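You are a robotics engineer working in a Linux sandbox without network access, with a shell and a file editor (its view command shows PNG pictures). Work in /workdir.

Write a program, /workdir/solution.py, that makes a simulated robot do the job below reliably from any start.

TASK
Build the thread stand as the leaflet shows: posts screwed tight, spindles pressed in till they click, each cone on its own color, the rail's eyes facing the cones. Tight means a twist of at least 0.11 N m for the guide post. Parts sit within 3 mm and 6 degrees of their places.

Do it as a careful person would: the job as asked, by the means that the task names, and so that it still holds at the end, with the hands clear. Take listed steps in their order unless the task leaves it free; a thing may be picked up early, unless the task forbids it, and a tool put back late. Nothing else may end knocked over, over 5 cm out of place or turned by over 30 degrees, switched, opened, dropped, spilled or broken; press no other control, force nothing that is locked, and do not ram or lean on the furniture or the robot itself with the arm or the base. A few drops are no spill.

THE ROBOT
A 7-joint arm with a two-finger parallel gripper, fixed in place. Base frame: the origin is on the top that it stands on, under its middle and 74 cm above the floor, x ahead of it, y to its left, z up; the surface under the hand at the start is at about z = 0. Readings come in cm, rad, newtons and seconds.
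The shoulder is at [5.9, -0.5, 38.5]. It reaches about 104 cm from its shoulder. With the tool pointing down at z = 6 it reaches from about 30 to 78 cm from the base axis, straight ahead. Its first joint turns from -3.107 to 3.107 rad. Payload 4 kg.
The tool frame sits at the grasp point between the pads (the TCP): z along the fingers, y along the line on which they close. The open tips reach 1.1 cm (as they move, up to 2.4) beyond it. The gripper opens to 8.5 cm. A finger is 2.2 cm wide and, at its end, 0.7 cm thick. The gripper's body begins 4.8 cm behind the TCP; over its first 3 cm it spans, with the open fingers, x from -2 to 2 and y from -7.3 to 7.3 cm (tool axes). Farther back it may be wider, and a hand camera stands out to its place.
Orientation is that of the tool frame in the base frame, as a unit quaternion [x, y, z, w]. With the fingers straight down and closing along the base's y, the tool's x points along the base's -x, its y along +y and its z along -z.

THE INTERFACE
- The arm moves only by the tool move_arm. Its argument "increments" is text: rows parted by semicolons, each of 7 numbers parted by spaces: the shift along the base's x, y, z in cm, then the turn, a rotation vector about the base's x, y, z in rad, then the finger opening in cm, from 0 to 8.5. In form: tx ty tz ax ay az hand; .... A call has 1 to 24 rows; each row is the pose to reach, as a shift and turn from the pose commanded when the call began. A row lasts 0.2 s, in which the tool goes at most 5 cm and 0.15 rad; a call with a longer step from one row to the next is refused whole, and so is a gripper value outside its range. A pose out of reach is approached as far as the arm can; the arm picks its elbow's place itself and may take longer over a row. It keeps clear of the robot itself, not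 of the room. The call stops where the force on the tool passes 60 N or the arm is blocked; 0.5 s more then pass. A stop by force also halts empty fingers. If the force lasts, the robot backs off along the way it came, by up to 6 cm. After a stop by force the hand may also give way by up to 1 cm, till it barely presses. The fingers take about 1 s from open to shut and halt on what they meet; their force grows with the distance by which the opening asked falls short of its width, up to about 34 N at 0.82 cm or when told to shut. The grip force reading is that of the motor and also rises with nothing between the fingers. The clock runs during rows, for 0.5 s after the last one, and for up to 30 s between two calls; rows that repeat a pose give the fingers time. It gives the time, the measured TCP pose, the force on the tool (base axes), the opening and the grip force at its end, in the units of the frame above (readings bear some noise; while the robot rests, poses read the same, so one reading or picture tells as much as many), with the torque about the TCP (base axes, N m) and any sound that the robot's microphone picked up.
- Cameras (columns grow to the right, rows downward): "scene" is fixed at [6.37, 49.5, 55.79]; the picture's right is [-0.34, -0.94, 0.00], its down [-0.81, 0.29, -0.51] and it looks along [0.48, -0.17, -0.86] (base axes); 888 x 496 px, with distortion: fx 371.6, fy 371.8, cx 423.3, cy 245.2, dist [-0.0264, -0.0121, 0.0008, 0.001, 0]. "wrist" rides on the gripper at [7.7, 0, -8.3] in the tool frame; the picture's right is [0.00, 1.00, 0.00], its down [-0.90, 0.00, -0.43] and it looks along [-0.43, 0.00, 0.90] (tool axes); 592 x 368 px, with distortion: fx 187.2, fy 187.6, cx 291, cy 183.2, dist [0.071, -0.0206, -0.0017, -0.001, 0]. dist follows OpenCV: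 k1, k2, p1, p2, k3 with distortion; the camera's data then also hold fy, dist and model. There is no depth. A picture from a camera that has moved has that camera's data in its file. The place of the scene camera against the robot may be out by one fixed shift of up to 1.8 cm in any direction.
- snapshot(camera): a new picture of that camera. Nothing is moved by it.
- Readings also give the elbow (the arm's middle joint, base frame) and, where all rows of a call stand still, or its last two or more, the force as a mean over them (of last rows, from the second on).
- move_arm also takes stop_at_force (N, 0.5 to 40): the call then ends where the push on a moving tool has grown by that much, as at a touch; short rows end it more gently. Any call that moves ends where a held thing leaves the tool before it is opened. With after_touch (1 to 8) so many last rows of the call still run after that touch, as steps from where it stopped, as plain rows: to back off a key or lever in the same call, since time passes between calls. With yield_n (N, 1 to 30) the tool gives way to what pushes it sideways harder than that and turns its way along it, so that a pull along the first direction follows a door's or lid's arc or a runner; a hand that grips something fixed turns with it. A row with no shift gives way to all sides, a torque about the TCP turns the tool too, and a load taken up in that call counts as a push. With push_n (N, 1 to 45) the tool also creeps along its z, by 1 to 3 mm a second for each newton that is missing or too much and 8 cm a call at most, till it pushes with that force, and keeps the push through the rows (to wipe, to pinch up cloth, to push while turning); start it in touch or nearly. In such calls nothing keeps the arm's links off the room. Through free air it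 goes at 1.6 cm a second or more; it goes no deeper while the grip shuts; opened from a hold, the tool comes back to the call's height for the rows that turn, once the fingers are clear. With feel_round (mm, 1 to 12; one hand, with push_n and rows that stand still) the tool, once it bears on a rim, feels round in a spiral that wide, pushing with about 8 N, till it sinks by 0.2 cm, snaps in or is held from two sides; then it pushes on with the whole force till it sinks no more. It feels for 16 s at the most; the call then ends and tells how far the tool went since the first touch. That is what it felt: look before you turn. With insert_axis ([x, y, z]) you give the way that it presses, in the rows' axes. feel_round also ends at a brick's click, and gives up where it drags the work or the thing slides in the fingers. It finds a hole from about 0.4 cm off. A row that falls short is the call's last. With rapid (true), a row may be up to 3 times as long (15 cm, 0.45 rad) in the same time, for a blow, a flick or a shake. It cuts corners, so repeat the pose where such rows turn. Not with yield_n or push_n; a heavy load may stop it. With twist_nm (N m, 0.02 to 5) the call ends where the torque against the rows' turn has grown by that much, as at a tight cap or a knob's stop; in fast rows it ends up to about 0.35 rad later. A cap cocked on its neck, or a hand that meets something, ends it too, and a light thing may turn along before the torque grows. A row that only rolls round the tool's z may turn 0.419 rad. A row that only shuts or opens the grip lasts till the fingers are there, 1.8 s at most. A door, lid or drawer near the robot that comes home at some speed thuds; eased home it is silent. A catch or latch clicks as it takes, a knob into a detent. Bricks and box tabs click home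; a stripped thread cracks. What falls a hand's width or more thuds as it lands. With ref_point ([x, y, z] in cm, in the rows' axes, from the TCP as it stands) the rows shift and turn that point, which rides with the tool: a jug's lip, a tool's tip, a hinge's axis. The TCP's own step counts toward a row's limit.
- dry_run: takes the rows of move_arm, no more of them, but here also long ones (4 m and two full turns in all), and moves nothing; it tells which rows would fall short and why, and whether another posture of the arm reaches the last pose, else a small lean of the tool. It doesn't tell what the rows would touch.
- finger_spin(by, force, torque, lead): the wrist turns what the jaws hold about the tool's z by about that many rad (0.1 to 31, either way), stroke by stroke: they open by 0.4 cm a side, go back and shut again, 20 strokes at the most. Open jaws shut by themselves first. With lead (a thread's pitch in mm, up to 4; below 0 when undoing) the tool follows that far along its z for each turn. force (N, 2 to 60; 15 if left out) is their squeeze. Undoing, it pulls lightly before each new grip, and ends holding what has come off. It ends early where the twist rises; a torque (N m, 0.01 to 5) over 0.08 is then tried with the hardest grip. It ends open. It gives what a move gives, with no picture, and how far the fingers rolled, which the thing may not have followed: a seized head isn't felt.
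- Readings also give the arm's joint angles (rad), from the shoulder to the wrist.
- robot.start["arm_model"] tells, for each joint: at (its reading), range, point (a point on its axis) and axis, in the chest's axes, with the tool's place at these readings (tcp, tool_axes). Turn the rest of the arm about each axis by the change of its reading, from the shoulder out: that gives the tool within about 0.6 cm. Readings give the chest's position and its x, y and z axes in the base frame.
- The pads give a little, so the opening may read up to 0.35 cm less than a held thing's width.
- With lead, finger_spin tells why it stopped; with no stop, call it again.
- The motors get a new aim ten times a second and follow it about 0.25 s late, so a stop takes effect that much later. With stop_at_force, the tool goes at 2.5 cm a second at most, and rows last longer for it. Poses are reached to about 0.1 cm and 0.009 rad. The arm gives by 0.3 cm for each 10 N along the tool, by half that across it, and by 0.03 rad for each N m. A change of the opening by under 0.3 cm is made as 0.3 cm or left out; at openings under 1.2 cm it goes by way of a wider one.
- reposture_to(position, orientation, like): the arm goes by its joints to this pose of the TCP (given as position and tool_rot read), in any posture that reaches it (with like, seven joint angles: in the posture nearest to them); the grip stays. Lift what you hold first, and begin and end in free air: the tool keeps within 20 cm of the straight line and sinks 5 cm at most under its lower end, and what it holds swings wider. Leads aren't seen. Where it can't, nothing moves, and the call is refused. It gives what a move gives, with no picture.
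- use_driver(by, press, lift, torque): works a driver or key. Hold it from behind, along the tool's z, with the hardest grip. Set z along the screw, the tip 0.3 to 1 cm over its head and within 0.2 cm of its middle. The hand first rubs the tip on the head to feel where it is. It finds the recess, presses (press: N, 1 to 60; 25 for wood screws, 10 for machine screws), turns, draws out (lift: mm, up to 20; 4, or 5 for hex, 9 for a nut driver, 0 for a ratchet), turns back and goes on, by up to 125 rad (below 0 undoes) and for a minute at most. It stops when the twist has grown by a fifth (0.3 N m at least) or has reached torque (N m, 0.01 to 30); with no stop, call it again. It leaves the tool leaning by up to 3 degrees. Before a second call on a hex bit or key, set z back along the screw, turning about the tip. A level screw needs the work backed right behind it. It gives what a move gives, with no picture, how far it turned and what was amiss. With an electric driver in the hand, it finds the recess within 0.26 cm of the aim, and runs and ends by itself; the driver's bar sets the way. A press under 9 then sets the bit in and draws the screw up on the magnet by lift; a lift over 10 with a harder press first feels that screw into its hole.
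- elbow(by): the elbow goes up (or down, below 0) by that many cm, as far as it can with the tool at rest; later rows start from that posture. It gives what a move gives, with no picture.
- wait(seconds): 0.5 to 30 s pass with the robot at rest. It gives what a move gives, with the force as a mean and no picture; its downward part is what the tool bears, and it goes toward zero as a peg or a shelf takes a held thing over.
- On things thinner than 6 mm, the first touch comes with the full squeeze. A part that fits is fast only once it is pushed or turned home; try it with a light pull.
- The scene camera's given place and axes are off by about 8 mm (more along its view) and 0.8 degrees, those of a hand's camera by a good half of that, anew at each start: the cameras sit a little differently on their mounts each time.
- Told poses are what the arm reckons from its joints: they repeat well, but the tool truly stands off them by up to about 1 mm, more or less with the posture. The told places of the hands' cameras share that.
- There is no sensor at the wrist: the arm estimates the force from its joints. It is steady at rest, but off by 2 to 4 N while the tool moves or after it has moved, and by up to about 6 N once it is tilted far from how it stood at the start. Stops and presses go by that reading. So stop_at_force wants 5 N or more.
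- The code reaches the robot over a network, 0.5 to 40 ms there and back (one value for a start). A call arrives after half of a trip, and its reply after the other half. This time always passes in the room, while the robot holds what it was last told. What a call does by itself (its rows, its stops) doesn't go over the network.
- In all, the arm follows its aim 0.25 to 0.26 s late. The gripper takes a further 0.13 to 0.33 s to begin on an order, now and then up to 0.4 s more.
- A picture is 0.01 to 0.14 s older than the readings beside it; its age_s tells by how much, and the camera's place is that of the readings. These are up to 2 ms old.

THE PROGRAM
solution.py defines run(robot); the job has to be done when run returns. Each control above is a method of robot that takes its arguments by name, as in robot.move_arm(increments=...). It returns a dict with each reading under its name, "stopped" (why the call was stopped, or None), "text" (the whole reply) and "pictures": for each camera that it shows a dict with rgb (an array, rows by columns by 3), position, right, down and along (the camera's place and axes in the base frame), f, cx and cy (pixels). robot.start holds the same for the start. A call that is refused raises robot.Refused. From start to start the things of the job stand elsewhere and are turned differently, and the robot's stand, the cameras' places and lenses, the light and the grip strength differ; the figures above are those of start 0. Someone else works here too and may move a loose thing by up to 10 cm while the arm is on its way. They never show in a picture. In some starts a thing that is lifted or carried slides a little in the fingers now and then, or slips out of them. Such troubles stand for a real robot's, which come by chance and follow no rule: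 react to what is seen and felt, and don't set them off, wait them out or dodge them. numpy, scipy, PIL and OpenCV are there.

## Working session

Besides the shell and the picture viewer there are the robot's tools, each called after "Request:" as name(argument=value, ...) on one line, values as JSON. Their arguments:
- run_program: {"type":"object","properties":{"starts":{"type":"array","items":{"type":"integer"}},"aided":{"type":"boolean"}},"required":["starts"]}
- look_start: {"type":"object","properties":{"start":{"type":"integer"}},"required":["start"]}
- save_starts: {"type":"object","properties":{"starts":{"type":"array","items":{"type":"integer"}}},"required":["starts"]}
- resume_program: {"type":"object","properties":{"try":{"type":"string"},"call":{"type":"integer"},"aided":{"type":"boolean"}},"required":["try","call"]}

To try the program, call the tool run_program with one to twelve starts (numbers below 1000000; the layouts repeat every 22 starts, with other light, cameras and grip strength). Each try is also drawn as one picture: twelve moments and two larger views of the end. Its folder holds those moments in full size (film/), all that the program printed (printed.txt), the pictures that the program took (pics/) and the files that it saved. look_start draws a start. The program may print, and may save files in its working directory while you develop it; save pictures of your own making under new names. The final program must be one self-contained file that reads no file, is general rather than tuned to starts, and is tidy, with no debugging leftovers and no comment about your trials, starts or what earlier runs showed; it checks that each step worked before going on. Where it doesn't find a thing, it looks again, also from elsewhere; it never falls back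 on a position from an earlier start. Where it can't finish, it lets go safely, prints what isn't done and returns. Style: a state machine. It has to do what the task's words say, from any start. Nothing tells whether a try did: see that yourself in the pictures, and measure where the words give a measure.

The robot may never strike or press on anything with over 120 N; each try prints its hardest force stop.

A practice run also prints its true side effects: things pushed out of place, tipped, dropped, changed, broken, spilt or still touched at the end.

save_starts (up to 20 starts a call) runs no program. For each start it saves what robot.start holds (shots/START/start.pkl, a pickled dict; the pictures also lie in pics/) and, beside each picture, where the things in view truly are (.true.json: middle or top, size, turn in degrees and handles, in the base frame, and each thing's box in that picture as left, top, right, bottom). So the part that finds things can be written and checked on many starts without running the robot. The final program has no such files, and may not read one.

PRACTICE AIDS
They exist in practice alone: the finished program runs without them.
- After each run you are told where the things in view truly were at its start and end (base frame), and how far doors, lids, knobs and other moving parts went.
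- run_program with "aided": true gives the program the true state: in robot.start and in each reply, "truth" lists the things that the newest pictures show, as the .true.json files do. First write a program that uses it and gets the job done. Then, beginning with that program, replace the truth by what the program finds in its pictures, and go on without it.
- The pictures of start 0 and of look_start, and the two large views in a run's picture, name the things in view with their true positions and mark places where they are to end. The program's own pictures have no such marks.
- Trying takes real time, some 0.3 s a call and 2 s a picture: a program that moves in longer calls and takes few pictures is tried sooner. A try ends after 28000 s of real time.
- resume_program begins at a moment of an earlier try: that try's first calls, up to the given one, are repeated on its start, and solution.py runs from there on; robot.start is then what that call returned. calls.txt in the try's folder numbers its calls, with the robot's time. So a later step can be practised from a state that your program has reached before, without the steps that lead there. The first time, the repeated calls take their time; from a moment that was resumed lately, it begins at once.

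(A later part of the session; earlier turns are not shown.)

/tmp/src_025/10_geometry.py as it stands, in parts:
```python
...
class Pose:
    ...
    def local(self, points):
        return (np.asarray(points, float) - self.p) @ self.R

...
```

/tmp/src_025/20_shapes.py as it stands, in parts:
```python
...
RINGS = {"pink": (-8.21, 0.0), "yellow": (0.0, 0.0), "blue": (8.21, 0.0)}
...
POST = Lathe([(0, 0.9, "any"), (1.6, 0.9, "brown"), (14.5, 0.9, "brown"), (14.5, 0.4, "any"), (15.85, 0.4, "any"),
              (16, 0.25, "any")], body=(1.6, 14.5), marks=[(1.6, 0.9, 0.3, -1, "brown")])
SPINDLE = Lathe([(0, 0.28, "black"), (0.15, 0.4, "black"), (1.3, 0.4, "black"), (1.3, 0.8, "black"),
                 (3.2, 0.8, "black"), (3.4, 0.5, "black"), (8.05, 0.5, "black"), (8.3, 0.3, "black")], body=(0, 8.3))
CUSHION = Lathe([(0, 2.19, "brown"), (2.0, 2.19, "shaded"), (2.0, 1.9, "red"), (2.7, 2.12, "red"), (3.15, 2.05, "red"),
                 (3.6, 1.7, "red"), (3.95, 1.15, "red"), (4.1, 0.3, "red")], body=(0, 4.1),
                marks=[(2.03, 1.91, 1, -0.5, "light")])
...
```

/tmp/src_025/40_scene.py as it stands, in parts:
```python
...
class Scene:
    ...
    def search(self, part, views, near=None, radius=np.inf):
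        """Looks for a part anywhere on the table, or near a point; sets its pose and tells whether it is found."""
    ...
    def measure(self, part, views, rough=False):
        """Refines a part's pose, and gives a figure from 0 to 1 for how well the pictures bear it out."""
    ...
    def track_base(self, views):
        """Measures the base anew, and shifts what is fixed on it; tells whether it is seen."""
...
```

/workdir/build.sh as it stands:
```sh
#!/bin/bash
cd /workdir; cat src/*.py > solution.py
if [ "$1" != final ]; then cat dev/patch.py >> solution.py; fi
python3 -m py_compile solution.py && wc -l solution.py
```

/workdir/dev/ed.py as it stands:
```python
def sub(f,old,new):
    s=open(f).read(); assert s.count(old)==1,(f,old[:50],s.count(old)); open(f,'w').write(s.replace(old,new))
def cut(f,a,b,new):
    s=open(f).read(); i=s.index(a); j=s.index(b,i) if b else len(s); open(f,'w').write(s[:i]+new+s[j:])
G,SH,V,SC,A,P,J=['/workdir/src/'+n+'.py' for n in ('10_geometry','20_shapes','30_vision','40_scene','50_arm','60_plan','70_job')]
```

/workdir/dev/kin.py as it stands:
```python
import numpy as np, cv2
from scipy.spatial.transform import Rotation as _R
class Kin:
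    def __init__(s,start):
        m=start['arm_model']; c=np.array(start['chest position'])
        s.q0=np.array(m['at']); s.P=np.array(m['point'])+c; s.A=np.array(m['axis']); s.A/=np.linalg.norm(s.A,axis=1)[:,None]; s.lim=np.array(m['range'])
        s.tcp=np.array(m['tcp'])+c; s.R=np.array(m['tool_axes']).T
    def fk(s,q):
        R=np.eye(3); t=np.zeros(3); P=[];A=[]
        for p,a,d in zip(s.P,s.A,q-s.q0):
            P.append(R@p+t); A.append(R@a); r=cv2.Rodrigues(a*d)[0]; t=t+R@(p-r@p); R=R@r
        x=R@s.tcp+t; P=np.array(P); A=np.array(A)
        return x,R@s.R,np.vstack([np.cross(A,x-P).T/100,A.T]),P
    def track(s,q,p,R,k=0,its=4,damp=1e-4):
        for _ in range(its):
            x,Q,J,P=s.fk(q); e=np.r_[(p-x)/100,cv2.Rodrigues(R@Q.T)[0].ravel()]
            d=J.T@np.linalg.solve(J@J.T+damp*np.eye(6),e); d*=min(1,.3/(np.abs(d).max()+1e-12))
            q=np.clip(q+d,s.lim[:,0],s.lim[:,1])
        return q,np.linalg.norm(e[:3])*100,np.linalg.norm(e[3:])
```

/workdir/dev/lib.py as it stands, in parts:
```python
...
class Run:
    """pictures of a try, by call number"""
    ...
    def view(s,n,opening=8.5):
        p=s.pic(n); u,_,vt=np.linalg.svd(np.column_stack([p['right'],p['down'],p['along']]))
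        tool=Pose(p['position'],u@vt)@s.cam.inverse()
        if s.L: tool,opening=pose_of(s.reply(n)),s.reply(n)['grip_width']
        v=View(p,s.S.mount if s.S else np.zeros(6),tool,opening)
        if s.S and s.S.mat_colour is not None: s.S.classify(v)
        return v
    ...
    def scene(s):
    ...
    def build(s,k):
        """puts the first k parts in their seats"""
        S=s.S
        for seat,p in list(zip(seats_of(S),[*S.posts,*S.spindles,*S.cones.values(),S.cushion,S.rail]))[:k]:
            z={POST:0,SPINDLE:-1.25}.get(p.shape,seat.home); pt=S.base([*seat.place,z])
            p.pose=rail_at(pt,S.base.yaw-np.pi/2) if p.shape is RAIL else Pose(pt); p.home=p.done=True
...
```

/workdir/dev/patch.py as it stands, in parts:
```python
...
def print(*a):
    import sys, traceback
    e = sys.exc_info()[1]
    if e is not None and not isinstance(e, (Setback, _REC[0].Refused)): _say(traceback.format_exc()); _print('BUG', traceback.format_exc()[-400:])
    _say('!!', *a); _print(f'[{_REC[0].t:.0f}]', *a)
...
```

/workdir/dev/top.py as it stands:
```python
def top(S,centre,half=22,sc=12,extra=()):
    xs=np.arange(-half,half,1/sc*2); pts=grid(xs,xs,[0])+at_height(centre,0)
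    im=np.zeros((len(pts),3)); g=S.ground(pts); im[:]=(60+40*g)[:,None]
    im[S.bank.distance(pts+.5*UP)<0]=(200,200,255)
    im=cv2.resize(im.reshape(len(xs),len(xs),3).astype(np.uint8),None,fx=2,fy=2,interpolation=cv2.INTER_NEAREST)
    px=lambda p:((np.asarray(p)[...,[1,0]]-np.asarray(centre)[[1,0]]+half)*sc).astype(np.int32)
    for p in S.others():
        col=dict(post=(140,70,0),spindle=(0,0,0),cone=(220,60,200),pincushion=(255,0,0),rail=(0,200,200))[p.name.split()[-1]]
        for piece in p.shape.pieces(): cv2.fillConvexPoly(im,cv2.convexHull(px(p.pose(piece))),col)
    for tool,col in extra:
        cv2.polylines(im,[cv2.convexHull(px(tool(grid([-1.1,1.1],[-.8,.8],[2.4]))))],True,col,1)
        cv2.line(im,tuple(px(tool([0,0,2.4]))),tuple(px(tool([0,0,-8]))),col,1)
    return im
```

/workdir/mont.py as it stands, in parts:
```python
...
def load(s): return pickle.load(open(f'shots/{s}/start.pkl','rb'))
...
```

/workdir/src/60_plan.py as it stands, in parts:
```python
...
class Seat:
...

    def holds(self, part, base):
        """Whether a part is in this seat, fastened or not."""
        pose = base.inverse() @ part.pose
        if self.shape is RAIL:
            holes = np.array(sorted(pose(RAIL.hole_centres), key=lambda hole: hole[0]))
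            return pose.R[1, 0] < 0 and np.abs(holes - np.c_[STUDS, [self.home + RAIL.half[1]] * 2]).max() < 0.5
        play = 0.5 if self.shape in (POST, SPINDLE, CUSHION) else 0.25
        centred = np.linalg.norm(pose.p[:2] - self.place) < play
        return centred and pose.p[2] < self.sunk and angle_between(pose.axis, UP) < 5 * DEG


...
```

```bash
cd /workdir && for r in 019 020 021 022 023; do python3 dev/ends.py $r 2>/dev/null | tr '|' '\n' | grep -E "cone" | awk '{for(i=1;i<=NF;i++) if($i=="cone") printf "%.2f\n",sqrt($(i+1)^2+$(i+2)^2)}'; done | sort -n | awk '$1<1' | uniq -c | tr -s ' ' | tr '\n' ';'; echo; python3 - <<'EOF'
import pickle
L=pickle.load(open('/workdir/runs/023_start60/log.pkl','rb'))
T=[l[2]['truth'] for l in L if l[0]=='snapshot'][-1]
for t in T[:3]: print(t)
EOF
awk '/== choose.*spindle/{f=1} f' runs/023_start60/trace.txt | grep -n -A32 "== make_plan.*yellow cone" | cut -c1-190 | head -60
```

```text
 3 0.01; 7 0.02; 3 0.03; 6 0.04; 11 0.05; 10 0.06; 7 0.07; 13 0.08; 21 0.09; 7 0.10; 4 0.11; 9 0.12; 10 0.13; 5 0.14; 4 0.15; 7 0.16; 2 0.17; 1 0.18; 2 0.19; 1 0.20; 3 0.21; 1 0.22; 1 0.24;
{'name': 'thread stand base', 'centre': [37.8, 40.2, 3.2], 'size': [33.0, 13.0, 3.8], 'yaw': 135.0, 'tilt': 0, 'foot_top_z': [1.3, 5.1]}
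{'name': 'quilting cone', 'centre': [47.7, 33.8, 8.6], 'size': [5.4, 5.1, 9.4], 'yaw': 163.0, 'tilt': 0, 'foot_top_z': [3.9, 13.3]}
{'name': 'quilting cone', 'centre': [41.8, 39.8, 8.6], 'size': [5.4, 5.1, 9.4], 'yaw': 21.0, 'tilt': 0, 'foot_top_z': [3.9, 13.3]}
82:== make_plan #152 t=502 yellow cone q=[ 0.3  1.4  0.1  1.  -2. ]
83-   plan roll -50 tilt 0 hold [0.  0.  6.3] -> seated True [41.78 39.75  3.91] roll -48 tilt 0
84-== approach #152 t=502 yellow cone q=[ 0.3  1.4  0.1  1.  -2. ]
85-   base True [41.88 39.7   3.91] 134.97 [-0.02  0.07  0.01]
86-   measure #156 yellow cone q=0.85 at [33.84 60.45  6.  ] err [-0.06  0.05 -0.  ] tilt 0.0/0
87-== grip #156 t=507 yellow cone q=[-0.2  0.8  0.2  1.2 -1. ]
88-   #158 move_a {'stop_a': 12} [33.8, 60.53, 7.6] F [0.5, -0.7, 2.8] w 6.39   
89-== lift #159 t=513 yellow cone q=[-0.2  0.9  0.2  1.1 -1. ]
90-   held #161 q=0.87 slid [ 0.04 -0.09 -0.06] [ 0.04 -0.22  0.  ] at [33.81 60.7   8.12] err [0.01 0.1  0.02] tilt 0.0/0
91-== carry #161 t=514 yellow cone q=[-0.2  0.9  0.2  1.1 -1. ]
92-== align #163 t=518 yellow cone q=[-0.2  1.5  0.2  0.9 -1. ]
93-   held #164 q=0.84 slid [ 0.01 -0.1  -0.08] [-0.06 -0.09 -0.  ] at [41.86 39.83 17.51] err [-0.04  0.13  0.11] tilt 0.1/0
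94-   base True [41.83 39.76  3.91] 134.97 [-0.08  0.13  0.01]
95-== sink #165 t=519 yellow cone q=[-0.2  1.5  0.2  0.9 -1. ]
96-   #166 move_a {'stop_a': 9} [41.79, 39.76, 10.19] F [-0.4, -1.2, 1.8] w 4.71 stopped in row 22: the force on the tool changed by as much   
97-   sunk -> release h=0.07 off [ 0.09 -0.06]
98-== release #166 t=524 yellow cone q=[-0.1  1.5  0.2  0.7 -1. ]
99-== verify #169 t=527 yellow cone q=[-0.2  1.5  0.2  0.8 -1. ]
100-   base True [41.82 39.73  3.91] 134.95 [-0.08  0.1   0.01]
101-   measure #169 yellow cone q=0.71 at [41.76 39.85  8.6 ] err [-0.04  0.05 -0.  ] tilt 0.0/0
102-   seated True off [ 0.13 -0.03]
103-== choose #169 t=527 yellow cone q=[-0.2  1.5  0.2  0.8 -1. ]
104-== accept #169 t=527 yellow cone q=[-0.2  1.5  0.2  0.8 -1. ]
105-== choose #169 t=527 yellow cone q=[-0.2  1.5  0.2  0.8 -1. ]
106-== make_plan #169 t=527 blue cone q=[-0.2  1.5  0.2  0.8 -1. ]
107-   plan roll -56 tilt 0 hold [0.  0.  6.3] -> seated True [36.02 45.54  3.91] roll -57 tilt 0
108-== approach #169 t=527 blue cone q=[-0.2  1.5  0.2  0.8 -1. ]
109-   base False [41.82 39.73  3.91] 134.95 [-0.08  0.1   0.01]
110-   measure #173 blue cone q=0.83 at [10.01 59.7   6.01] err [-0.09  0.1   0.01] tilt 0.0/0
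111-== grip #173 t=533 blue cone q=[-0.3  1.2  0.3  1.  -1.2]
112-   #175 move_a {'stop_a': 12} [9.99, 59.61, 7.61] F [2.5, 0.6, 1.3] w 6.39   
113-== lift #176 t=539 blue cone q=[-0.2  1.2  0.3  0.9 -1.2]
114-   held #178 q=0.85 slid [ 0.1  -0.06 -0.01] [ 0.08 -0.13  0.  ] at [10.04 59.66  8.06] err [0.04 0.06 0.06] tilt 0.1/0
```

```bash
cd /workdir && cat src/40_scene.py
```

```text
# ---------------------------------------------------------------- what is known of the table

FOUND, CERTAIN = 0.42, 0.6  # figures of measure() from which a part counts as seen, and as plainly seen
UNKNOWN_TOP = 21.0  # until the table is surveyed, the hand stays over this height


class Part:
    def __init__(self, name, shape):
        self.name, self.shape = name, shape
        self.pose = None  # None while its place is unknown
        self.home = False  # whether it was felt or heard to go all the way into its seat
        self.done = False  # and then seen to stay there
        self.setbacks = 0

    def distance(self, points):
        return self.shape.distance(self.pose.local(points))

    @property
    def middle(self):
        return self.pose(UP * self.shape.length / 2)

    @property
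    def upright(self):
        return bool(self.pose.axis[2] > np.cos(12 * DEG))


def along(origin, axis):
    """A pose with this z axis whose x is level."""
    x = unit(np.cross(UP, axis)) if abs(axis[2]) < 0.999 else unit(np.cross([0, 1, 0], axis))
    return Pose(origin, np.column_stack([x, np.cross(axis, x), axis]))


class Scene:
    def __init__(self):
        self.mount = np.zeros(6)
        self.mat_colour = None
        self.base = self.mat = self.bank = None
        self.holders, self.surveyed = [], False
        self.refuted = []  # places where a part was taken to be and was not
        self.posts = [Part("guide post", POST) for _ in STUDS]
        self.spindles = [Part("spindle", SPINDLE) for _ in RINGS]
        self.cones = {colour: Part(colour + " cone", cone_shape(colour)) for colour in RINGS}
        self.cushion, self.rail = Part("pincushion", CUSHION), Part("rail", RAIL)
        self.parts = [*self.cones.values(), self.rail, *self.posts, *self.spindles, self.cushion]

    def others(self, *but):
        return [part for part in self.parts if part.pose and part not in but]

    def board(self):
        return Block.between(self.base, [*(BOARD_MIDDLE - BOARD_HALF), -BASE_TOP], [*(BOARD_MIDDLE + BOARD_HALF), 0])

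    def slabs(self):
        """The flat things that parts may rest on, with the heights of their tops."""
        mat = Block.between(self.mat, [*-MAT_HALF, -5], [*MAT_HALF, 0])
        return [(mat, MAT_TOP), *((holder, HOLDER_TOP) for holder in self.holders), (self.board(), BASE_TOP)]

    def ground(self, points):
        """The height of what lies under points."""
        low = np.asarray(points) * [1, 1, 0] + 0.5 * UP
        return np.max([np.where(slab.distance(low) < 0, top, 0.0) for slab, top in self.slabs()], 0)

    def room(self, points, floor, but):
        """How far points are from the things that rise over a floor, but for one part."""
        walls = [self.bank, *self.others(but), *(slab for slab, top in self.slabs() if top > floor)]
        return np.min([wall.distance(points) for wall in walls], 0)

    def clearance(self, points, radii, but=(), floors=1.0):
        """The least gap between balls and all that is known; gaps over the flat things count floors times."""
        if not self.surveyed:
            return (points[..., 2] - radii - UNKNOWN_TOP).min(-1)
        flat = [Block(Pose([0, 0, 0]), [UP], [0]), *(slab for slab, _ in self.slabs()),
                Block.between(self.base, [*np.subtract(BRASS_RING, 2.4), -1], [*np.add(BRASS_RING, 2.4), BRASS_HEIGHT]),
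                *(Block.between(self.base, [x - 0.3, y - 0.3, -1], [x + 0.3, y + 0.3, STUD_HEIGHT]) for x, y in STUDS)]
        gaps = [solid.gap(points, radii, floors) for solid in flat]
        gaps += [(solid.distance(points) - radii).min(-1) for solid in [self.bank, *self.others(*but)]]
        return np.min(gaps, 0)

    def learn_colour(self, views):
        """Takes the mat's colour from just round the base."""
        rim = self.base(grid(np.arange(-14, 21), [-7, -6, 11, 12], [MAT_TOP - BASE_TOP]))
        seen = [view.sample(view.colour, rim) for view in views]
        self.mat_colour = np.median(np.vstack([values[ok] for values, ok in seen]), 0)

    def classify(self, view):
        """Sorts a picture's pixels by material, allowing for its exposure."""
        frame, half = (self.mat, MAT_HALF) if self.mat else (self.base.shifted((MAT_TOP - BASE_TOP) * UP), [30, 16])
        values, ok = view.sample(view.colour, frame(grid(*(np.arange(-h, h) for h in half), [0])))
        ok &= (np.abs(values - self.mat_colour) < [0.08, 0.08, 0.6]).all(-1)
        view.classify([*self.mat_colour[:2], np.median(values[ok, 2]) if ok.sum() > 40 else self.mat_colour[2]])

    def covers(self, part, views, others=None):
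        """For each view, where other things hide a part, and where the ring that it belongs in camouflages it."""
        patches = []
        if part is self.cushion:
            patches = [self.base(np.vstack([circle(*BRASS_RING, z, BRASS_RADIUS, 20)[0] for z in (0, BRASS_HEIGHT)]))]
        for colour in set(part.shape.colours) & set(RINGS):
            inner, outer = (self.base(circle(*RINGS[colour], 0, radius, 20)[0]) for radius in RING_RADII)
            patches = np.stack([inner, outer, np.roll(inner, 1, 0), np.roll(outer, 1, 0)], 1)
        return [view.cover(self.others(part) if others is None else others, patches) for view in views]

    def add_holder(self, parts):
        """A holder lies under parts that stand in a row."""
        feet = np.array([part.pose.p for part in parts if part.pose and part.upright and part.pose.p[2] < 2])
        if len(feet) > 1:
            first, last = max(((a, b) for a in feet for b in feet), key=lambda ab: np.linalg.norm(ab[0] - ab[1]))
            self.holders.append(Block.between(level(at_height(first, 0), bearing(last - first)),
                                              [-2.2, -1.9, 0], [np.linalg.norm(last - first) + 2.2, 1.9, HOLDER_TOP]))

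    def sunk_to(self, pose):
        """The height under which a part at this pose is out of sight."""
        return self.ground(pose.p) + 0.05 if pose.axis[2] > 0.9 else -np.inf

    def lying(self, shape, centres, ways):
        """Origins and axes of a part that lies over these points, headed these ways, on the highest things under it."""
        offsets = np.linspace(-0.46, 0.46, 12) * shape.length
        radii = {RAIL: RAIL.half[1], CUSHION: CUSHION.r.max()}.get(shape, shape.radius(offsets + shape.length / 2))
        heights = self.ground(centres[:, None] + offsets[:, None] * ways[:, None]) + radii
        i, j = grid(range(6), range(6, 12)).T
        slopes = (heights[:, j] - heights[:, i]) / (offsets[j] - offsets[i])
        middles = heights[:, i] - slopes * offsets[i]
        best = np.arange(len(centres)), middles.argmax(1)
        axes = unit(ways + np.outer(slopes[best], UP))
        return centres * [1, 1, 0] + np.outer(middles[best], UP) - shape.length / 2 * axes, axes

    def laid(self, shape, pose, centre, yaw):
        """A pose, turned to a heading and laid down with its middle over a point; the rail lies flat."""
        (origin,), (axis,) = self.lying(shape, centre[None], heading(yaw)[None])
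        turned = rot(wrap(yaw - bearing(pose.axis)) * UP) @ pose.R
        if shape is RAIL:
            flat = along(origin, axis)
            return flat @ level([0, 0, 0], np.pi * (flat.R[:, 0] @ turned[:, 0] < 0))
        return Pose(origin, swing(turned[:, 2], axis) @ turned)

    def resting_poses(self, shape, centres, lying):
        """Origins and axes of a part that stands or lies with its middle over these points."""
        if not lying:
            return centres + self.ground(centres)[:, None] * UP, np.tile(UP, (len(centres), 1))
        ways = np.array([heading(a) for a in np.arange(0, 360, 7.5 if shape.length > 10 else 15) * DEG])
        return self.lying(shape, np.repeat(centres, len(ways), 0), np.tile(ways, (len(centres), 1)))

    def search(self, part, views, near=None, radius=np.inf):
        """Looks for a part anywhere on the table, or near a point; sets its pose and tells whether it is found."""
        shape, part.pose = part.shape, None
        covers = self.covers(part, views)
        cells = self.mat(grid(np.arange(-55, 55, 0.5), np.arange(-21, 32, 0.5), [0])) * [1, 1, 0]
        if near is not None:
            cells = cells[np.linalg.norm((cells - near)[:, :2], axis=-1) < radius]
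        cells = cells[self.bank.distance(cells + 2 * UP) > -2]
        shares, guesses = [view.share(shape.colours) for view in views], []
        for lying in ([True] if shape is RAIL else [False, True]):
            rise = shape.radius(np.array(shape.length / 2)) if lying else shape.length / 2
            middles = cells + (self.ground(cells) + rise)[:, None] * UP
            seen = [view.sample(share, middles, cover) for view, share, cover in zip(views, shares, covers)]
            votes = sum(values * ok for values, ok in seen) / (sum(ok for _, ok in seen) + 0.3)
            centres = cells[np.argsort(-votes)[:min((votes > 0.3).sum(), 400 if lying else 3000)]]
            if len(centres):
                origins, axes = self.resting_poses(shape, centres, lying)
                alike, sight = likeness(shape, origins, axes, views, covers)
                alike, middles = alike * (sight > 0.4), origins + axes * shape.length / 2
                for _ in range(4):
                    i = np.argmax(alike)
                    guesses.append((alike[i], along(origins[i], axes[i])))
                    alike[(np.linalg.norm(middles - middles[i], axis=-1) < 3) & (axes @ axes[i] > 0.5)] = -1
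        results = []
        for _, part.pose in [guess for guess in guesses if guess[0] > max(g[0] for g in guesses) - 0.25]:
            quality = self.measure(part, views, rough=True)
            doubts = sum(np.linalg.norm(place - part.middle) < 2 for place in self.refuted)
            results.append((quality - 0.1 * doubts * (quality < CERTAIN), part.pose))
        quality, part.pose = max(results, key=lambda result: result[0], default=(0, None))
        if quality < FOUND:
            part.pose = None
        return part.pose is not None

    def at_rest(self, part, pose):
        """The pose of plain rest that a pose is close to, or None."""
        shape, ground = part.shape, float(self.ground(pose.p))
        if pose.axis[2] > np.cos(7 * DEG):
            sunk = {(POST, HOLDER_TOP): 1.4, (POST, BASE_TOP): 0 if part.home else -THREAD,
                    (SPINDLE, HOLDER_TOP): 1.3, (SPINDLE, BASE_TOP): 1.25}.get((shape, ground), 0)
            rest = Pose(at_height(pose(UP * shape.length / 2), ground - sunk))
            return rest if abs(rest.p[2] - pose.p[2]) < (1.2 if shape is POST else 0.8) else None
        rest = self.laid(shape, pose, pose(UP * shape.length / 2), bearing(pose.axis))
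        askew = np.linalg.norm(rotvec(rest.R @ pose.R.T))
        return rest if askew < (10 if shape is RAIL else 6) * DEG and abs(rest.p[2] - pose.p[2]) < 0.7 else None

    def measure(self, part, views, rough=False):
        """Refines a part's pose, and gives a figure from 0 to 1 for how well the pictures bear it out."""
        shape, upright, results = part.shape, part.upright, []
        covers, floor = self.covers(part, views), self.sunk_to(part.pose)

        def freedom(shift, height, lean, turn):
            frame = level(pose(UP * shape.length / 2), bearing(pose.axis))
            return Freedom(frame, [shift, shift, height, lean, lean, 0 if upright else turn])

        for askew in ((0, 1) if rough else (0,)):
            pose = part.pose
            if rough:
                loose = freedom(0.8, 0.6 * askew, 0.1 * askew, 0.15)
                pose = improve_likeness(shape, pose, loose, views, covers, floor)
                loose = freedom(0.5, 0.5 * askew, 0.05 * askew, 0.1)
                pose = fit_edges(shape, pose, loose, views, covers, (9, 6, 4), floor)[0]
                pose = self.find_ferrule(pose, views) if shape is POST and not upright else pose
            rest = self.at_rest(part, pose)
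            pose, wobble = rest or pose, 0.01 if shape in (POST, SPINDLE) or not upright else 0.002
            tight = freedom(0.5, 0.05, wobble, 0.08) if rest else freedom(0.5, 0.3, 0.03, 0.08)
            pose, met = fit_edges(shape, pose, tight, views, covers, floor=floor)
            alike, sight = likeness(shape, pose.p[None], pose.axis[None], views, covers, floor)
            quality = (2 * alike[0] + met) / 3 * min(sight[0] / 0.3, 1) if alike[0] > 0.2 and met > 0.35 else 0.0
            results.append((quality - 0.05 * (rest is None), pose))
        quality, pose = max(results, key=lambda result: result[0])
        part.pose = self.find_eyes(pose, views) if shape is RAIL and (rough or part.home) else pose
        return quality

    def measure_held(self, part, tool, view):
        """Refines the pose of a part in the fingers: it may have slid or swung along the pads, and a cone may rock."""
        shape, covers, floor, results = part.shape, self.covers(part, [view], []), self.sunk_to(part.pose), []
        rock, sway = 0.05 if part in self.cones.values() else 0.004, 0 if shape is CUSHION else 0.15
        wide = Freedom(tool @ Pose(1.5 * UP), [0.8, 0.1, 1.0, rock, sway, 0])
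        narrow = Freedom(wide.frame, [0.12, 0.08, 0.15, rock / 2, sway / 6, 0.004])
        origins = part.pose.p - np.outer(np.arange(-2, 4.1, 0.25), UP)
        alike = likeness(shape, origins, np.tile(part.pose.axis, (len(origins), 1)), [view], covers, floor)[0]
        sagged = Pose(origins[np.argmax(alike)], part.pose.R)
        likeliest = [improve_likeness(shape, pose, wide, [view], covers, floor) for pose in (part.pose, sagged)]
        afar = [fit_edges(shape, pose, wide, [view], covers, (16, 10, 6), floor)[0] for pose in (part.pose, *likeliest)]
        for start in [part.pose, sagged, *afar]:
            pose, met = fit_edges(shape, start, narrow, [view], covers, floor=floor)
            alike = likeness(shape, pose.p[None], pose.axis[None], [view], covers, floor)[0][0]
            results.append(((alike + met) / 2 - 0.08 * (start is not part.pose), pose))
        quality, part.pose = max(results, key=lambda result: result[0])
        return quality

    def is_missing(self, part, view):
        """Whether a picture has a good sight of a part's place and does not show it there."""
        alike, sight = likeness(part.shape, part.pose.p[None], part.pose.axis[None], [view],
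                                self.covers(part, [view]), self.sunk_to(part.pose))
        return sight[0] > 0.5 and alike[0] < 0.12 and np.linalg.norm(part.middle - view.pose.p) < 50

    def move_base(self, pose):
        pose = level(pose.p, pose.yaw)
        for part in self.others():
            if part.done:
                part.pose = pose @ self.base.inverse() @ part.pose
        self.base = pose

    def track_base(self, views):
        """Measures the base anew, and shifts what is fixed on it; tells whether it is seen."""
        known = self.base
        for moved in (False, True):
            if moved:
                guess = search_base(views, known.p, 16)[0]
                self.move_base(Pose(at_height(guess.p, known.p[2]), guess.R))
            covers = [view.cover(self.others()) for view in views]
            if sum(view.find_edges(BOARD, self.base, cover, 2)[3] for view, cover in zip(views, covers)) < 50:
                break
            base, met = fit_edges(BOARD, self.base, Freedom(self.base, [0.5, 0.5, 0, 0, 0, 0.03]), views, covers,
                                  (12, 8, 5, 3, 2) if moved else (5, 3, 2))
            if met > 0.55:
                self.move_base(base)
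                return True
        self.move_base(known)
        return False

    @staticmethod
    def find_eyes(pose, views):
        """The rail's pose with its x on the side where thin rings stand out from what lies within and round them."""
        rings = np.array([np.vstack([circle(2.6, h, 0, r, 12)[0] for h in RAIL.eyes]) for r in (0.15, 0.6, 1.05)])

        def contrast(trial, view, shift):
            (within, wire, without), seen = view.sample(view.colour, trial(rings[..., [0, 2, 1]] + shift * UP))
            return (np.sqrt(((wire - within) * (wire - without) @ [1, 1, 0.25]).clip(0)) * seen.all(0)).sum()

        def evidence(trial):
            return sum(max(contrast(trial, view, shift) for shift in (-0.3, 0, 0.3)) for view in views)

        return max((pose, pose @ level([0, 0, 0], np.pi)), key=evidence)

    @staticmethod
    def find_ferrule(pose, views):
        """A lying post's pose with its origin at the end where the brass is as wide as the post."""
        off, side, h = grid([0.62, 1.35], [-1, 1], [0.3, 0.6, 0.9, 1.2]).T

        def brass(trial, view):
            across = unit(np.cross(trial.axis, view.pose.p - trial.p))
            blue, seen = view.sample(view.colour[..., 1], trial(np.outer(h, UP)) + np.outer(off * side, across))
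            (on, beside), seen = blue.reshape(2, -1), seen.reshape(2, -1).all(0)
            return (beside - on)[seen].sum()

        return max((pose, along(pose(POST.length * UP), -pose.axis)),
                   key=lambda trial: sum(brass(trial, view) for view in views))
```

Request:
save_starts(starts=[115,113,2003,103,104])

```text
shots/115: start.pkl, pics/000_scene.true.json, pics/000_wrist.true.json
shots/113: start.pkl, pics/000_scene.true.json, pics/000_wrist.true.json
shots/2003: start.pkl, pics/000_scene.true.json, pics/000_wrist.true.json
shots/103: start.pkl, pics/000_scene.true.json, pics/000_wrist.true.json
shots/104: start.pkl, pics/000_scene.true.json, pics/000_wrist.true.json
```

```bash
cd /workdir && cat > /tmp/offs.py <<'EOF'
import re,glob,numpy as np
np.set_printoptions(suppress=True,precision=3,linewidth=200)
rows=[]
for f in sorted(glob.glob('/workdir/runs/02[0-3]_start*/trace.txt')+glob.glob('/workdir/runs/019_start*/trace.txt')):
    part=None; sunk=None; state=None; first=None
    for l in open(f):
        m=re.match(r'== (\w+) #(\d+) t=\d+ (.*) q=',l)
        if m: state,part=m.group(1),m.group(3)
        if part and 'cone' in part:
            m=re.search(r'sunk -> release h=\S+ off \[(.*)\]',l)
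            if m: sunk=np.fromstring(m.group(1),sep=' ')
            m=re.search(r'seated (\w+) off \[(.*)\]',l)
            if m and state=='verify' and sunk is not None:
                rows.append((f.split('/')[-2],part,m.group(1),sunk,np.fromstring(m.group(2),sep=' '))); sunk=None
S=np.array([r[3] for r in rows]); O=np.array([r[4] for r in rows]); ok=np.linalg.norm(O,axis=1)<1
print(len(rows),'sunk mean',S[ok].mean(0),'sd',S[ok].std(0),'seen mean',O[ok].mean(0),'sd',O[ok].std(0),'corr',[np.corrcoef(S[ok,i],O[ok,i])[0,1] for i in (0,1)])
print(np.sort(np.linalg.norm(O,axis=1))[::-1][:30])
for r in rows:
    if np.linalg.norm(r[4])>.17: print(r)
EOF
python3 /tmp/offs.py
```

```text
139 sunk mean [ 0.004 -0.019] sd [0.04  0.053] seen mean [0.008 0.02 ] sd [0.07 0.06] corr [np.float64(0.4601138162820621), np.float64(0.3347935459523371)]
[0.265 0.197 0.189 0.189 0.186 0.175 0.165 0.164 0.162 0.161 0.16  0.156 0.15  0.15  0.15  0.149 0.143 0.143 0.142 0.136 0.136 0.133 0.13  0.13  0.125 0.125 0.124 0.12  0.12  0.12 ]
('019_start2', 'blue cone', 'True', array([-0.08, -0.08]), array([-0.16, -0.1 ]))
('019_start7', 'blue cone', 'True', array([ 0.02, -0.09]), array([ 0.17, -0.1 ]))
('020_start45', 'blue cone', 'True', array([ 0.01, -0.01]), array([0.15, 0.11]))
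('020_start65', 'yellow cone', 'True', array([-0.01, -0.04]), array([-0.16,  0.1 ]))
('021_start65', 'pink cone', 'False', array([ 0.01, -0.07]), array([-0.26,  0.05]))
('021_start7', 'blue cone', 'True', array([-0.02, -0.  ]), array([0.17, 0.04]))
```

```bash
cd /workdir && cat > /tmp/m115.py <<'EOF'
import sys
exec(open('/workdir/dev/lib.py').read())
for run in sys.argv[1:]:
    R=Run(run); S=R.scene(); R.build(10)
    ns=[n for n in R.files if 'wrist' in R.files[n]]
    print(run,ns[-16:])
    for n in ns[-3:]:
        v=R.view(n); S.track_base([v]); out=[]
        for c,p in S.cones.items():
            p.pose=Pose(S.base([*RINGS[c],0])); q=S.measure(p,[v]); out.append(f"{c} q{q:.2f} {S.base.local(p.middle)[:2]-RINGS[c]}")
        print(' ',n,*out)
    vs=[R.view(n) for n in ns[-3:]]; S.track_base(vs)
    for c,p in S.cones.items():
        p.pose=Pose(S.base([*RINGS[c],0])); q=S.measure(p,vs); print('  all',c,round(q,2),S.base.local(p.middle)[:2]-RINGS[c])
EOF
OMP_NUM_THREADS=1 timeout 550 python3 /tmp/m115.py 026_start115 026_start113 026_start2003 025_start103
```

```text
026_start115 [203, 209, 214, 219, 222, 227, 232, 235, 239, 244, 247, 249, 252, 255, 259, 262]
  255 pink q0.55 [0.025 0.059] yellow q0.65 [-0.031  0.146] blue q0.65 [0.099 0.191]
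  259 pink q0.67 [0.05  0.032] yellow q0.54 [0.012 0.099] blue q0.53 [0.198 0.18 ]
  262 pink q0.76 [0.02  0.039] yellow q0.65 [-0.035  0.114] blue q0.63 [0.145 0.19 ]
  all pink 0.76 [0.023 0.045]
  all yellow 0.73 [-0.024  0.125]
  all blue 0.72 [0.148 0.172]
026_start113 [193, 197, 202, 205, 210, 214, 217, 220, 224, 229, 232, 234, 238, 241, 245, 248]
  241 pink q0.69 [-0.102  0.175] yellow q0.69 [0.065 0.072] blue q0.67 [0.036 0.051]
  245 pink q0.73 [-0.117  0.193] yellow q0.43 [0.037 0.106] blue q0.44 [0.04  0.075]
  248 pink q0.75 [-0.083  0.171] yellow q0.65 [0.058 0.077] blue q0.71 [0.012 0.078]
  all pink 0.8 [-0.099  0.182]
  all yellow 0.75 [0.051 0.088]
  all blue 0.77 [0.04  0.062]
026_start2003 [226, 229, 234, 237, 242, 247, 250, 253, 257, 262, 265, 267, 270, 273, 277, 280]
  273 pink q0.70 [-0.136 -0.05 ] yellow q0.66 [-0.077 -0.06 ] blue q0.55 [0.138 0.142]
  277 pink q0.64 [-0.162 -0.022] yellow q0.40 [-0.052 -0.084] blue q0.66 [0.158 0.146]
  280 pink q0.63 [-0.08   0.015] yellow q0.57 [-0.141 -0.013] blue q0.68 [0.094 0.108]
  all pink 0.73 [-0.159 -0.045]
  all yellow 0.72 [-0.084 -0.052]
  all blue 0.73 [0.129 0.136]
025_start103 [232, 240, 243, 246, 250, 254, 257, 260, 264, 269, 273, 275, 278, 281, 285, 288]
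  281 pink q0.68 [0.059 0.031] yellow q0.66 [ 0.025 -0.015] blue q0.75 [0.174 0.109]
  285 pink q0.72 [0.054 0.029] yellow q0.53 [-0.003 -0.016] blue q0.48 [0.198 0.083]
  288 pink q0.74 [0.069 0.041] yellow q0.67 [ 0.029 -0.017] blue q0.69 [0.183 0.14 ]
  all pink 0.81 [0.055 0.027]
  all yellow 0.75 [ 0.025 -0.023]
  all blue 0.78 [0.213 0.099]
```

```bash
cd /workdir && sed -e "s/'cone' in part/'pinc' in part/" -e 's/>.17/>.15/' /tmp/offs.py > /tmp/offs2.py && python3 /tmp/offs2.py; for r in 019 020 021 022 023; do python3 dev/ends.py $r 2>/dev/null | tr '|' '\n' | grep -E "rail" | awk '{for(i=1;i<=NF;i++) if($i=="rail") printf "%.2f\n",sqrt($(i+1)^2+$(i+2)^2)}'; done | sort -n | awk '$1<1' | uniq -c | tr -s ' ' | tr '\n' ';'; echo; for r in 019 020 021 022 023; do python3 dev/ends.py $r 2>/dev/null | grep -E "pinc [+-]0.(1[5-9]|2)|pinc [+-]0... [+-]0.(1[5-9]|2)" | sed -E 's/ .*(pinc[^|]*).*/ \1/'; done
```

```text
46 sunk mean [-0.038  0.015] sd [0.074 0.103] seen mean [-0.025  0.007] sd [0.086 0.067] corr [np.float64(-0.13327698917598227), np.float64(0.20231540287707678)]
[0.418 0.341 0.184 0.143 0.139 0.127 0.117 0.112 0.112 0.104 0.102 0.102 0.1   0.095 0.089 0.086 0.085 0.085 0.085 0.078 0.076 0.072 0.072 0.071 0.067 0.067 0.064 0.063 0.063 0.061]
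('020_start45', 'pincushion', 'True', array([-0.29,  0.02]), array([0.22, 0.26]))
('021_start45', 'pincushion', 'True', array([-0.04,  0.  ]), array([-0.4 ,  0.12]))
('023_start68', 'pincushion', 'True', array([-0.06, -0.07]), array([-0.17, -0.07]))
 6 0.01; 4 0.02; 5 0.03; 6 0.04; 1 0.05; 6 0.06; 6 0.07; 2 0.09; 4 0.10; 2 0.11; 1 0.13; 1 0.14; 1 0.15; 1 0.16;
019_start2 pinc -0.07 +0.22 z6.0 t0 
020_start64 pinc -0.03 +0.16 z6.0 t0 
021_start1 pinc -0.16 -0.01 z6.0 t0 
021_start50 pinc -0.01 +0.15 z6.0 t0 
021_start7 pinc -0.15 +0.02 z6.0 t0 
023_start68 pinc +0.00 +0.15 z6.0 t0 
023_start69 pinc -0.17 +0.01 z6.0 t0 
```

```bash
cd /workdir && cat dev/mock.py | head -150 | cut -c1-220
```

```text
"""Kinematic mock: python3 dev/mock.py layout seed slip_prob [v]"""
import sys; sys.path.insert(0,'/workdir/dev')
exec(open("/workdir/dev/lib.py").read())
DS=[0,1,2,8,12,15,17,18,23,26,31,33]
import copy, traceback
from kin import Kin
CAM=Pose(CAMERA,np.column_stack([[0,1,0],unit(np.array([-.9,0,-.43])),unit(np.array([-.43,0,.9]))]))
W=None
import os; SLIDE=float(os.environ.get("SLIDE",0)); STAY=float(os.environ.get("STAY",0)); ROLL=float(os.environ.get("ROLL",0))
class View:
    def __init__(s,picture,mount,tool=None,opening=None):
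        s.pose=tool@CAM if tool else Pose([6.4,49.5,55.8],np.column_stack([[-.34,-.94,0],[-.81,.29,-.51],[.48,-.17,-.86]])); s.tool=tool
        s.state=[(p,p.pose) for p in W.S.parts]
    def sees(s,pt):
        q=s.pose.local(pt); return q[2]>1 and abs(q[0]/q[2])<1.45 and abs(q[1]/q[2])<.9
def noisy(pose,sd=.05): return pose.shifted(W.rng.normal(0,sd,3))
def truths(part,views):
    for v in views[::-1]:
        for p,pose in v.state:
            if p.name==part.name and v.sees(pose(UP*p.shape.length/2)): yield pose
def as_seen(part,pose,like=None):
    if part.shape is RAIL:
        if like is not None and like.axis@pose.axis<0: pose=turned_over(pose)
        return noisy(pose)
    ref=like or along(pose.p,pose.axis)
    return noisy(Pose(pose.p,swing(ref.axis,pose.axis)@ref.R))
mid=lambda part,pose:pose(UP*part.shape.length/2)
def m_search(s,part,views,near=None,radius=np.inf):
    part.pose=None
    for pose in truths(part,views):
        if all(np.linalg.norm(o.middle-mid(part,pose))>1.5 for o in s.others(part) if o.name==part.name) and (near is None or np.linalg.norm((mid(part,pose)-near)[:2])<radius):
            part.pose=as_seen(part,pose); return True
    return False
def m_measure(s,part,views,rough=False):
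    for pose in truths(part,views):
        if np.linalg.norm(mid(part,pose)-part.middle)<(2 if rough else 1) and abs(pose.axis@part.pose.axis)>.95:
            part.pose=as_seen(part,pose,part.pose); return .8
    return .1
def m_held(s,part,tool,view):
    if W.held: part.pose=as_seen(part,W.held.pose,part.pose); return .7
    return .1
def m_missing(s,part,view):
    return view.sees(part.middle) and np.linalg.norm(part.middle-view.pose.p)<50 and not any(np.linalg.norm(mid(part,p)-part.middle)<3 for p in truths(part,[view]))
def m_track(s,views):
    if any(v.sees(W.S.base.p) for v in views): s.move_base(W.S.base.shifted(W.rng.normal(0,.02,3)*[1,1,0])); return True
    return False
Scene.search,Scene.measure,Scene.measure_held,Scene.is_missing,Scene.track_base=m_search,m_measure,m_held,m_missing,m_track
Scene.classify=lambda s,v:None; Scene.learn_colour=lambda s,v:None
search_base=lambda v,m,r:(W.S.base,.9); search_mat=lambda v,m:(W.S.mat,.9); search_bank=lambda v,m:W.S.bank
calibrate=lambda v,b:(np.zeros(6),W.S.base,.1)
def square(p,tool,y):
    if p.shape is not RAIL: return y
    k=int(abs(p.pose.R[:,1]@tool.R[:,1])>.7); n=p.pose.R[:,k]*np.sign(p.pose.R[:,k]@tool.R[:,1]); R=swing(n,tool.R[:,1]); c=p.middle
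    p.pose=Pose(c+R@(p.pose.p-c),R@p.pose.R); return tool.local(c)[1]+np.array([-1,1])*RAIL.half[k]
class World:
    mock=1
    class Refused(Exception): pass
    def __init__(s,lay,seed,slip):
        s.rng=np.random.default_rng(seed*100+lay); s.slip=slip; s.t=0; s.held=None; s.width=8.5; s.heard=None; s.F=0; s.mingap=(9,''); s.events=[]
        S=s.S=pickle.load(open(f'/workdir/dev/world{lay}.pkl','rb'))
        s.S=Scene(); s.S.base=Pose(*S['base']); s.S.mat=Pose(*S['mat']); s.S.bank=Bank(s.S.mat,*S['bank']); s.S.surveyed=True
        for p,q in zip(s.S.parts,S['parts']): p.pose=Pose(*q)
        s.S.add_holder(s.S.posts); s.S.add_holder(s.S.spindles)
        s.start=dict(S['start']); s.tool=s.aim=pose_of(s.start); s.q=np.array(s.start['joint angles']); s.K=Kin(s.start); s.q=s.K.track(s.q,s.tool.p,s.tool.R)[0]; s.dry=0; s.minq6=9
        s.kin=Arm(s,s.S); s.seats=seats_of(s.S); s.fast=set()
    def reply(s,stopped=None,**k):
        r=dict(time_s=s.t,position=list(np.round(s.tool.p+s.rng.normal(0,.03,3),2)),tool_rot=list(Rotation.from_matrix(s.tool.R).as_quat()),contact_force=[0,0,round(s.F,1)],grip_width=round(s.width,2),stopped=stopped,hea
        r['joint angles']=list(s.q); s.heard=None; return r
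    def snapshot(s,camera):
        return dict(pictures={camera:dict(rgb=np.zeros((2,2,3),np.uint8))},truth=[dict(name=_NM[p.name.split()[-1]],centre=p.middle+(p.pose.R[:,0]*1.05 if p.shape is RAIL else 0),tilt=round(angle_between(p.pose.axis,UP)/
    def parse(s,inc,limit):
        rows=np.array([r.split() for r in inc.split(';')],float); assert 1<=len(rows)<=24,len(rows)
        poses=[Pose(s.aim.p+r[:3],rot(r[3:6])@s.aim.R) for r in rows]
        for a,b in zip([s.aim]+poses,poses):
            if limit and (np.linalg.norm(a.p-b.p)>5 or np.linalg.norm(rotvec(a.R@b.R.T))>.15): s.events.append('REFUSED'); raise s.Refused('step too long')
        return poses,rows[:,6]
    def dry_run(s,increments):
        poses,_=s.parse(increments,False); q=s.q; bad=False; s.dry+=1; a=s.aim
        for p in poses:
            n=int(np.linalg.norm(rotvec(p.R@a.R.T))/.15)+1
            for t in np.arange(1,n+1)/n: q,e,f=s.K.track(q,a.p+t*(p.p-a.p),rot(t*rotvec(p.R@a.R.T))@a.R,its=5)
            a=p; bad|=e>.3 or f>.02
        return dict(text='rows fall short' if bad else 'ok')
    def floor_gap(s,part,pose):
        """height of a part over its support, and the seat it is in"""
        S=s.S; loc=S.base.inverse()@pose; best=None
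        for seat in s.seats:
            if seat.shape is RAIL and part.shape is RAIL:
                h=np.array(sorted(loc(RAIL.hole_centres),key=lambda h:h[0])); off=np.linalg.norm(h[:,:2]-STUDS,axis=1).max(); z=h[:,2].min()-.65
                if off<1.2 and z>14: return z-(seat.home if off<.12 or z<15.7 else seat.entry),seat
            elif part.name==seat.parts[0].name and pose.axis[2]>.99:
                off=np.linalg.norm(loc.p[:2]-seat.place); tol={POST:.15,SPINDLE:.08,CUSHION:.12}.get(part.shape,.4)
                if off<.9: return loc.p[2]-((seat.home-.15*(part in s.fast and part.shape is SPINDLE)) if off<tol or loc.p[2]<seat.entry-.3 else seat.entry),seat
        if pose.axis[2]>.98:
            g=float(S.ground(pose.p)); return pose.p[2]-g+(1.4 if g==HOLDER_TOP and part.shape in(POST,SPINDLE) else 0),None
        b=part.shape.balls(); c=pose(b[:,:3]); return (c[:,2]-b[:,3]-S.ground(c)).min(),None
    def drop(s,part,msg):
        for _ in range(300):
            c=part.middle+s.rng.normal(0,4,3); lying=s.rng.random()<(.95 if part.shape in(POST,SPINDLE,RAIL) else .6) or part.shape is RAIL
            if lying:
                o,a=s.S.lying(part.shape,c[None],heading(s.rng.uniform(0,7))[None]); pose=along(o[0],a[0])
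                if part.shape is RAIL and s.rng.random()<.5: pose=pose@level([0,0,0],np.pi)
            else: pose=Pose(at_height(c,s.S.ground(c)))
            b=part.shape.balls()
            if s.S.clearance(pose(b[:,:3])+.12*UP,b[:,3],[part],10)>0: break
        if lying and s.rng.random()<ROLL:
            side=unit(np.cross(UP,pose.axis))*s.rng.choice([-.1,.1]); g=s.S.ground(pose(b[:,:3])).min(); cand=pose
            for _ in range(150):
                cand=cand.shifted(side); c=cand(b[:,:3])
                if s.S.ground(c).min()<g: break
                if (s.S.room(c,g,part)-b[:,3]).min()<0.02: pose=cand.shifted(-side); msg+=' rolled'; break
        part.pose=pose; s.events.append(f'{msg} {part.name} {"lying" if lying else "up"} z{part.middle[2]:.1f}'); _say('   WORLD',s.events[-1],part.middle)
    def fingers(s,want):
        if s.held and want>s.width+.2:
            p,s.held=s.held,None; gap,seat=s.floor_gap(p,p.pose)
            if os.environ.get('TRIAL') and .5<p.pose.axis[2]<.95: y=bearing(p.pose.axis); p.pose=s.S.laid(p.shape,p.pose,p.pose.p+heading(y)*p.shape.length/2,y)
            elif gap>1.2 or (not seat and p.upright and p.shape in(POST,SPINDLE) and s.S.ground(p.pose.p)!=HOLDER_TOP): s.drop(p,'DROPPED')
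            else:
                p.pose=p.pose.shifted(-gap*UP)
                if seat and 'cone' in p.name and p.pose.p[2]<4.3: p.pose=Pose(at_height(s.S.base([*seat.place,0]),p.pose.p[2]),p.pose.R)
        if want<s.width and not s.held:
            for p in s.S.parts:
                pts=s.tool(grid([-1,0,1],np.arange(-4.2,4.2,.05),[-1,0,1,1.8])); inside=p.distance(pts)<=.001
                if inside.any():
                    y=s.tool.local(pts[inside])[:,1]
                    if want<np.ptp(y) and np.abs(y).max()<s.width/2+.1:
                        y=square(p,s.tool,y); p.pose=p.pose.shifted(-s.tool.R[:,1]*(y.max()+y.min())/2); s.held=p; s.grip=s.tool.inverse()@p.pose; s.width=np.ptp(y); s.z0=s.tool.p[2]; s.will=s.rng.random()<s.slip; s.when
        if not s.held: s.width=want
    def move_arm(s,increments,stop_at_force=None,push_n=None,feel_round=None,insert_axis=None):
        poses,hands=s.parse(increments,True); s.t+=.5; s.fingers(hands[0]); F0=s.F
        if feel_round and s.held:
            s.t+=10; gap,seat=s.floor_gap(s.held,s.held.pose); off=(s.S.base([*seat.place,0])-s.held.pose.p)*[1,1,0] if seat else UP
            if np.linalg.norm(off)<.35:
                s.tool=s.aim=s.tool.shifted(off); s.tool=s.aim=s.tool.shifted(-s.floor_gap(s.held,s.tool@s.grip)[0]*UP); s.held.pose=s.tool@s.grip
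                return s.reply('it sank and bears again')
            return s.reply()
        for goal in poses:
            a=s.aim; n=int(np.linalg.norm(goal.p-a.p)/(.1 if stop_at_force else 1))+1; s.t+=.2
            for t in np.arange(1,n+1)/n:
                last=s.tool; s.aim=s.tool=Pose(a.p+t*(goal.p-a.p),rot(t*rotvec(goal.R@a.R.T))@a.R); s.F=0
                if t==1:
                    s.q,e,f=s.K.track(s.q,s.tool.p,s.tool.R,its=6); s.minq6=min(s.minq6,s.q[5])
                    if e>.3 or f>.02: s.events.append(f'OUT OF REACH {_REC[0].n} {s.q.round(1)}')
                if s.held:
                    p=s.held
                    if s.stay and p not in s.fast and s.tool.p[2]>last.p[2] and s.tool.p[2]-s.z0<s.stay and (p.upright or 'cone' in p.name) and p.shape is not CUSHION:
                        s.grip=s.tool.inverse()@p.pose; s.events.append(f'stay {p.name}')
                    elif s.went>.3: s.stay=0
                    gap,seat=s.floor_gap(p,s.tool@s.grip)
                    if p in s.fast: gap=(s.tool@s.grip).p[2]-p.pose.p[2]; s.tool=s.tool.shifted(-gap*UP); s.F=-18*gap
```

```bash
cd /workdir && python3 - <<'EOF'
exec(open('/workdir/dev/ed.py').read())
sub(P,'''    def holds(self, part, base):
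''','''    def play(self, part):
        """How far off the middle a part may be seen. A cone is loose on its spindle, and is first held to less."""
        if self.shape in (POST, SPINDLE, CUSHION):
            return 0.5
        return 0.3 if part.done else min(0.16 + 0.015 * self.tries, 0.3)

    def holds(self, part, base):
''')
sub(P,'''        play = 0.5 if self.shape in (POST, SPINDLE, CUSHION) else 0.25
        centred = np.linalg.norm(pose.p[:2] - self.place) < play
''','''        centred = np.linalg.norm(pose.p[:2] - self.place) < self.play(part)
''')
EOF
awk 'length>120' src/*.py; diff -r src /tmp/src_025; (OMP_NUM_THREADS=1 timeout 550 python3 dev/mock.py all 3 0.08 | grep RESULT | cut -c1-200) & (OMP_NUM_THREADS=1 timeout 550 python3 dev/mock.py all 4 0 | grep -E "RESULT|not in its" | cut -c1-200 > /tmp/m4.txt); wait; cat /tmp/m4.txt; ./build.sh final
```

```text
diff -r src/60_plan.py /tmp/src_025/60_plan.py
16,21d15
<     def play(self, part):
<         """How far off the middle a part may be seen. A cone is loose on its spindle, and is first held to less."""
<         if self.shape in (POST, SPINDLE, CUSHION):
<             return 0.5
<         return 0.3 if part.done else min(0.16 + 0.015 * self.tries, 0.3)
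< 
28c22,23
<         centred = np.linalg.norm(pose.p[:2] - self.place) < self.play(part)
---
>         play = 0.5 if self.shape in (POST, SPINDLE, CUSHION) else 0.25
>         centred = np.linalg.norm(pose.p[:2] - self.place) < play
RESULT 0 3 OK gap (0.3, 'ground', 224) dry 35 q6 0.29 []
RESULT 1 3 OK gap (0.09, 'ground', 161) dry 43 q6 0.40 []
RESULT 2 3 OK gap (-0.02, 'ground', 355) dry 69 q6 0.21 ['slip guide post lying z4.8', 'slip spindle lying z2.0']
RESULT 8 3 OK gap (0.19, 'ground', 220) dry 35 q6 0.43 []
RESULT 12 3 OK gap (0.22, 'ground', 238) dry 54 q6 0.39 ['slip guide post lying z4.0', 'slip yellow cone lying z3.6']
RESULT 15 3 OK gap (0.09, 'ground', 246) dry 40 q6 0.44 []
RESULT 17 3 OK gap (0.11, 'ground', 262) dry 42 q6 0.22 []
RESULT 18 3 OK gap (0.19, 'ground', 297) dry 49 q6 0.27 ['slip spindle lying z3.4']
RESULT 23 3 OK gap (0.23, 'ground', 161) dry 43 q6 0.40 []
RESULT 26 3 OK gap (0.17, 'ground', 224) dry 35 q6 0.38 []
RESULT 31 3 OK gap (0.18, 'ground', 279) dry 45 q6 0.40 ['slip guide post lying z3.6']
RESULT 33 3 OK gap (0.11, 'ground', 283) dry 48 q6 0.41 ['slip rail lying z2.0']
RESULT 0 4 OK gap (0.45, 'ground', 222) dry 35 q6 0.29 []
RESULT 1 4 OK gap (0.08, 'ground', 161) dry 43 q6 0.40 []
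RESULT 2 4 OK gap (0.18, 'ground', 208) dry 42 q6 0.35 []
RESULT 8 4 OK gap (0.19, 'ground', 219) dry 35 q6 0.43 []
RESULT 12 4 OK gap (0.34, 'ground', 223) dry 35 q6 0.29 []
RESULT 15 4 OK gap (0.08, 'ground', 247) dry 40 q6 0.45 []
RESULT 17 4 OK gap (0.17, 'ground', 262) dry 42 q6 0.21 []
RESULT 18 4 OK gap (0.14, 'ground', 250) dry 40 q6 0.44 []
RESULT 23 4 OK gap (0.19, 'ground', 161) dry 43 q6 0.40 []
RESULT 26 4 OK gap (0.24, 'ground', 224) dry 35 q6 0.38 []
RESULT 31 4 OK gap (0.17, 'ground', 244) dry 39 q6 0.40 []
RESULT 33 4 OK gap (0.08, 'ground', 260) dry 43 q6 0.41 []
2067 solution.py
```

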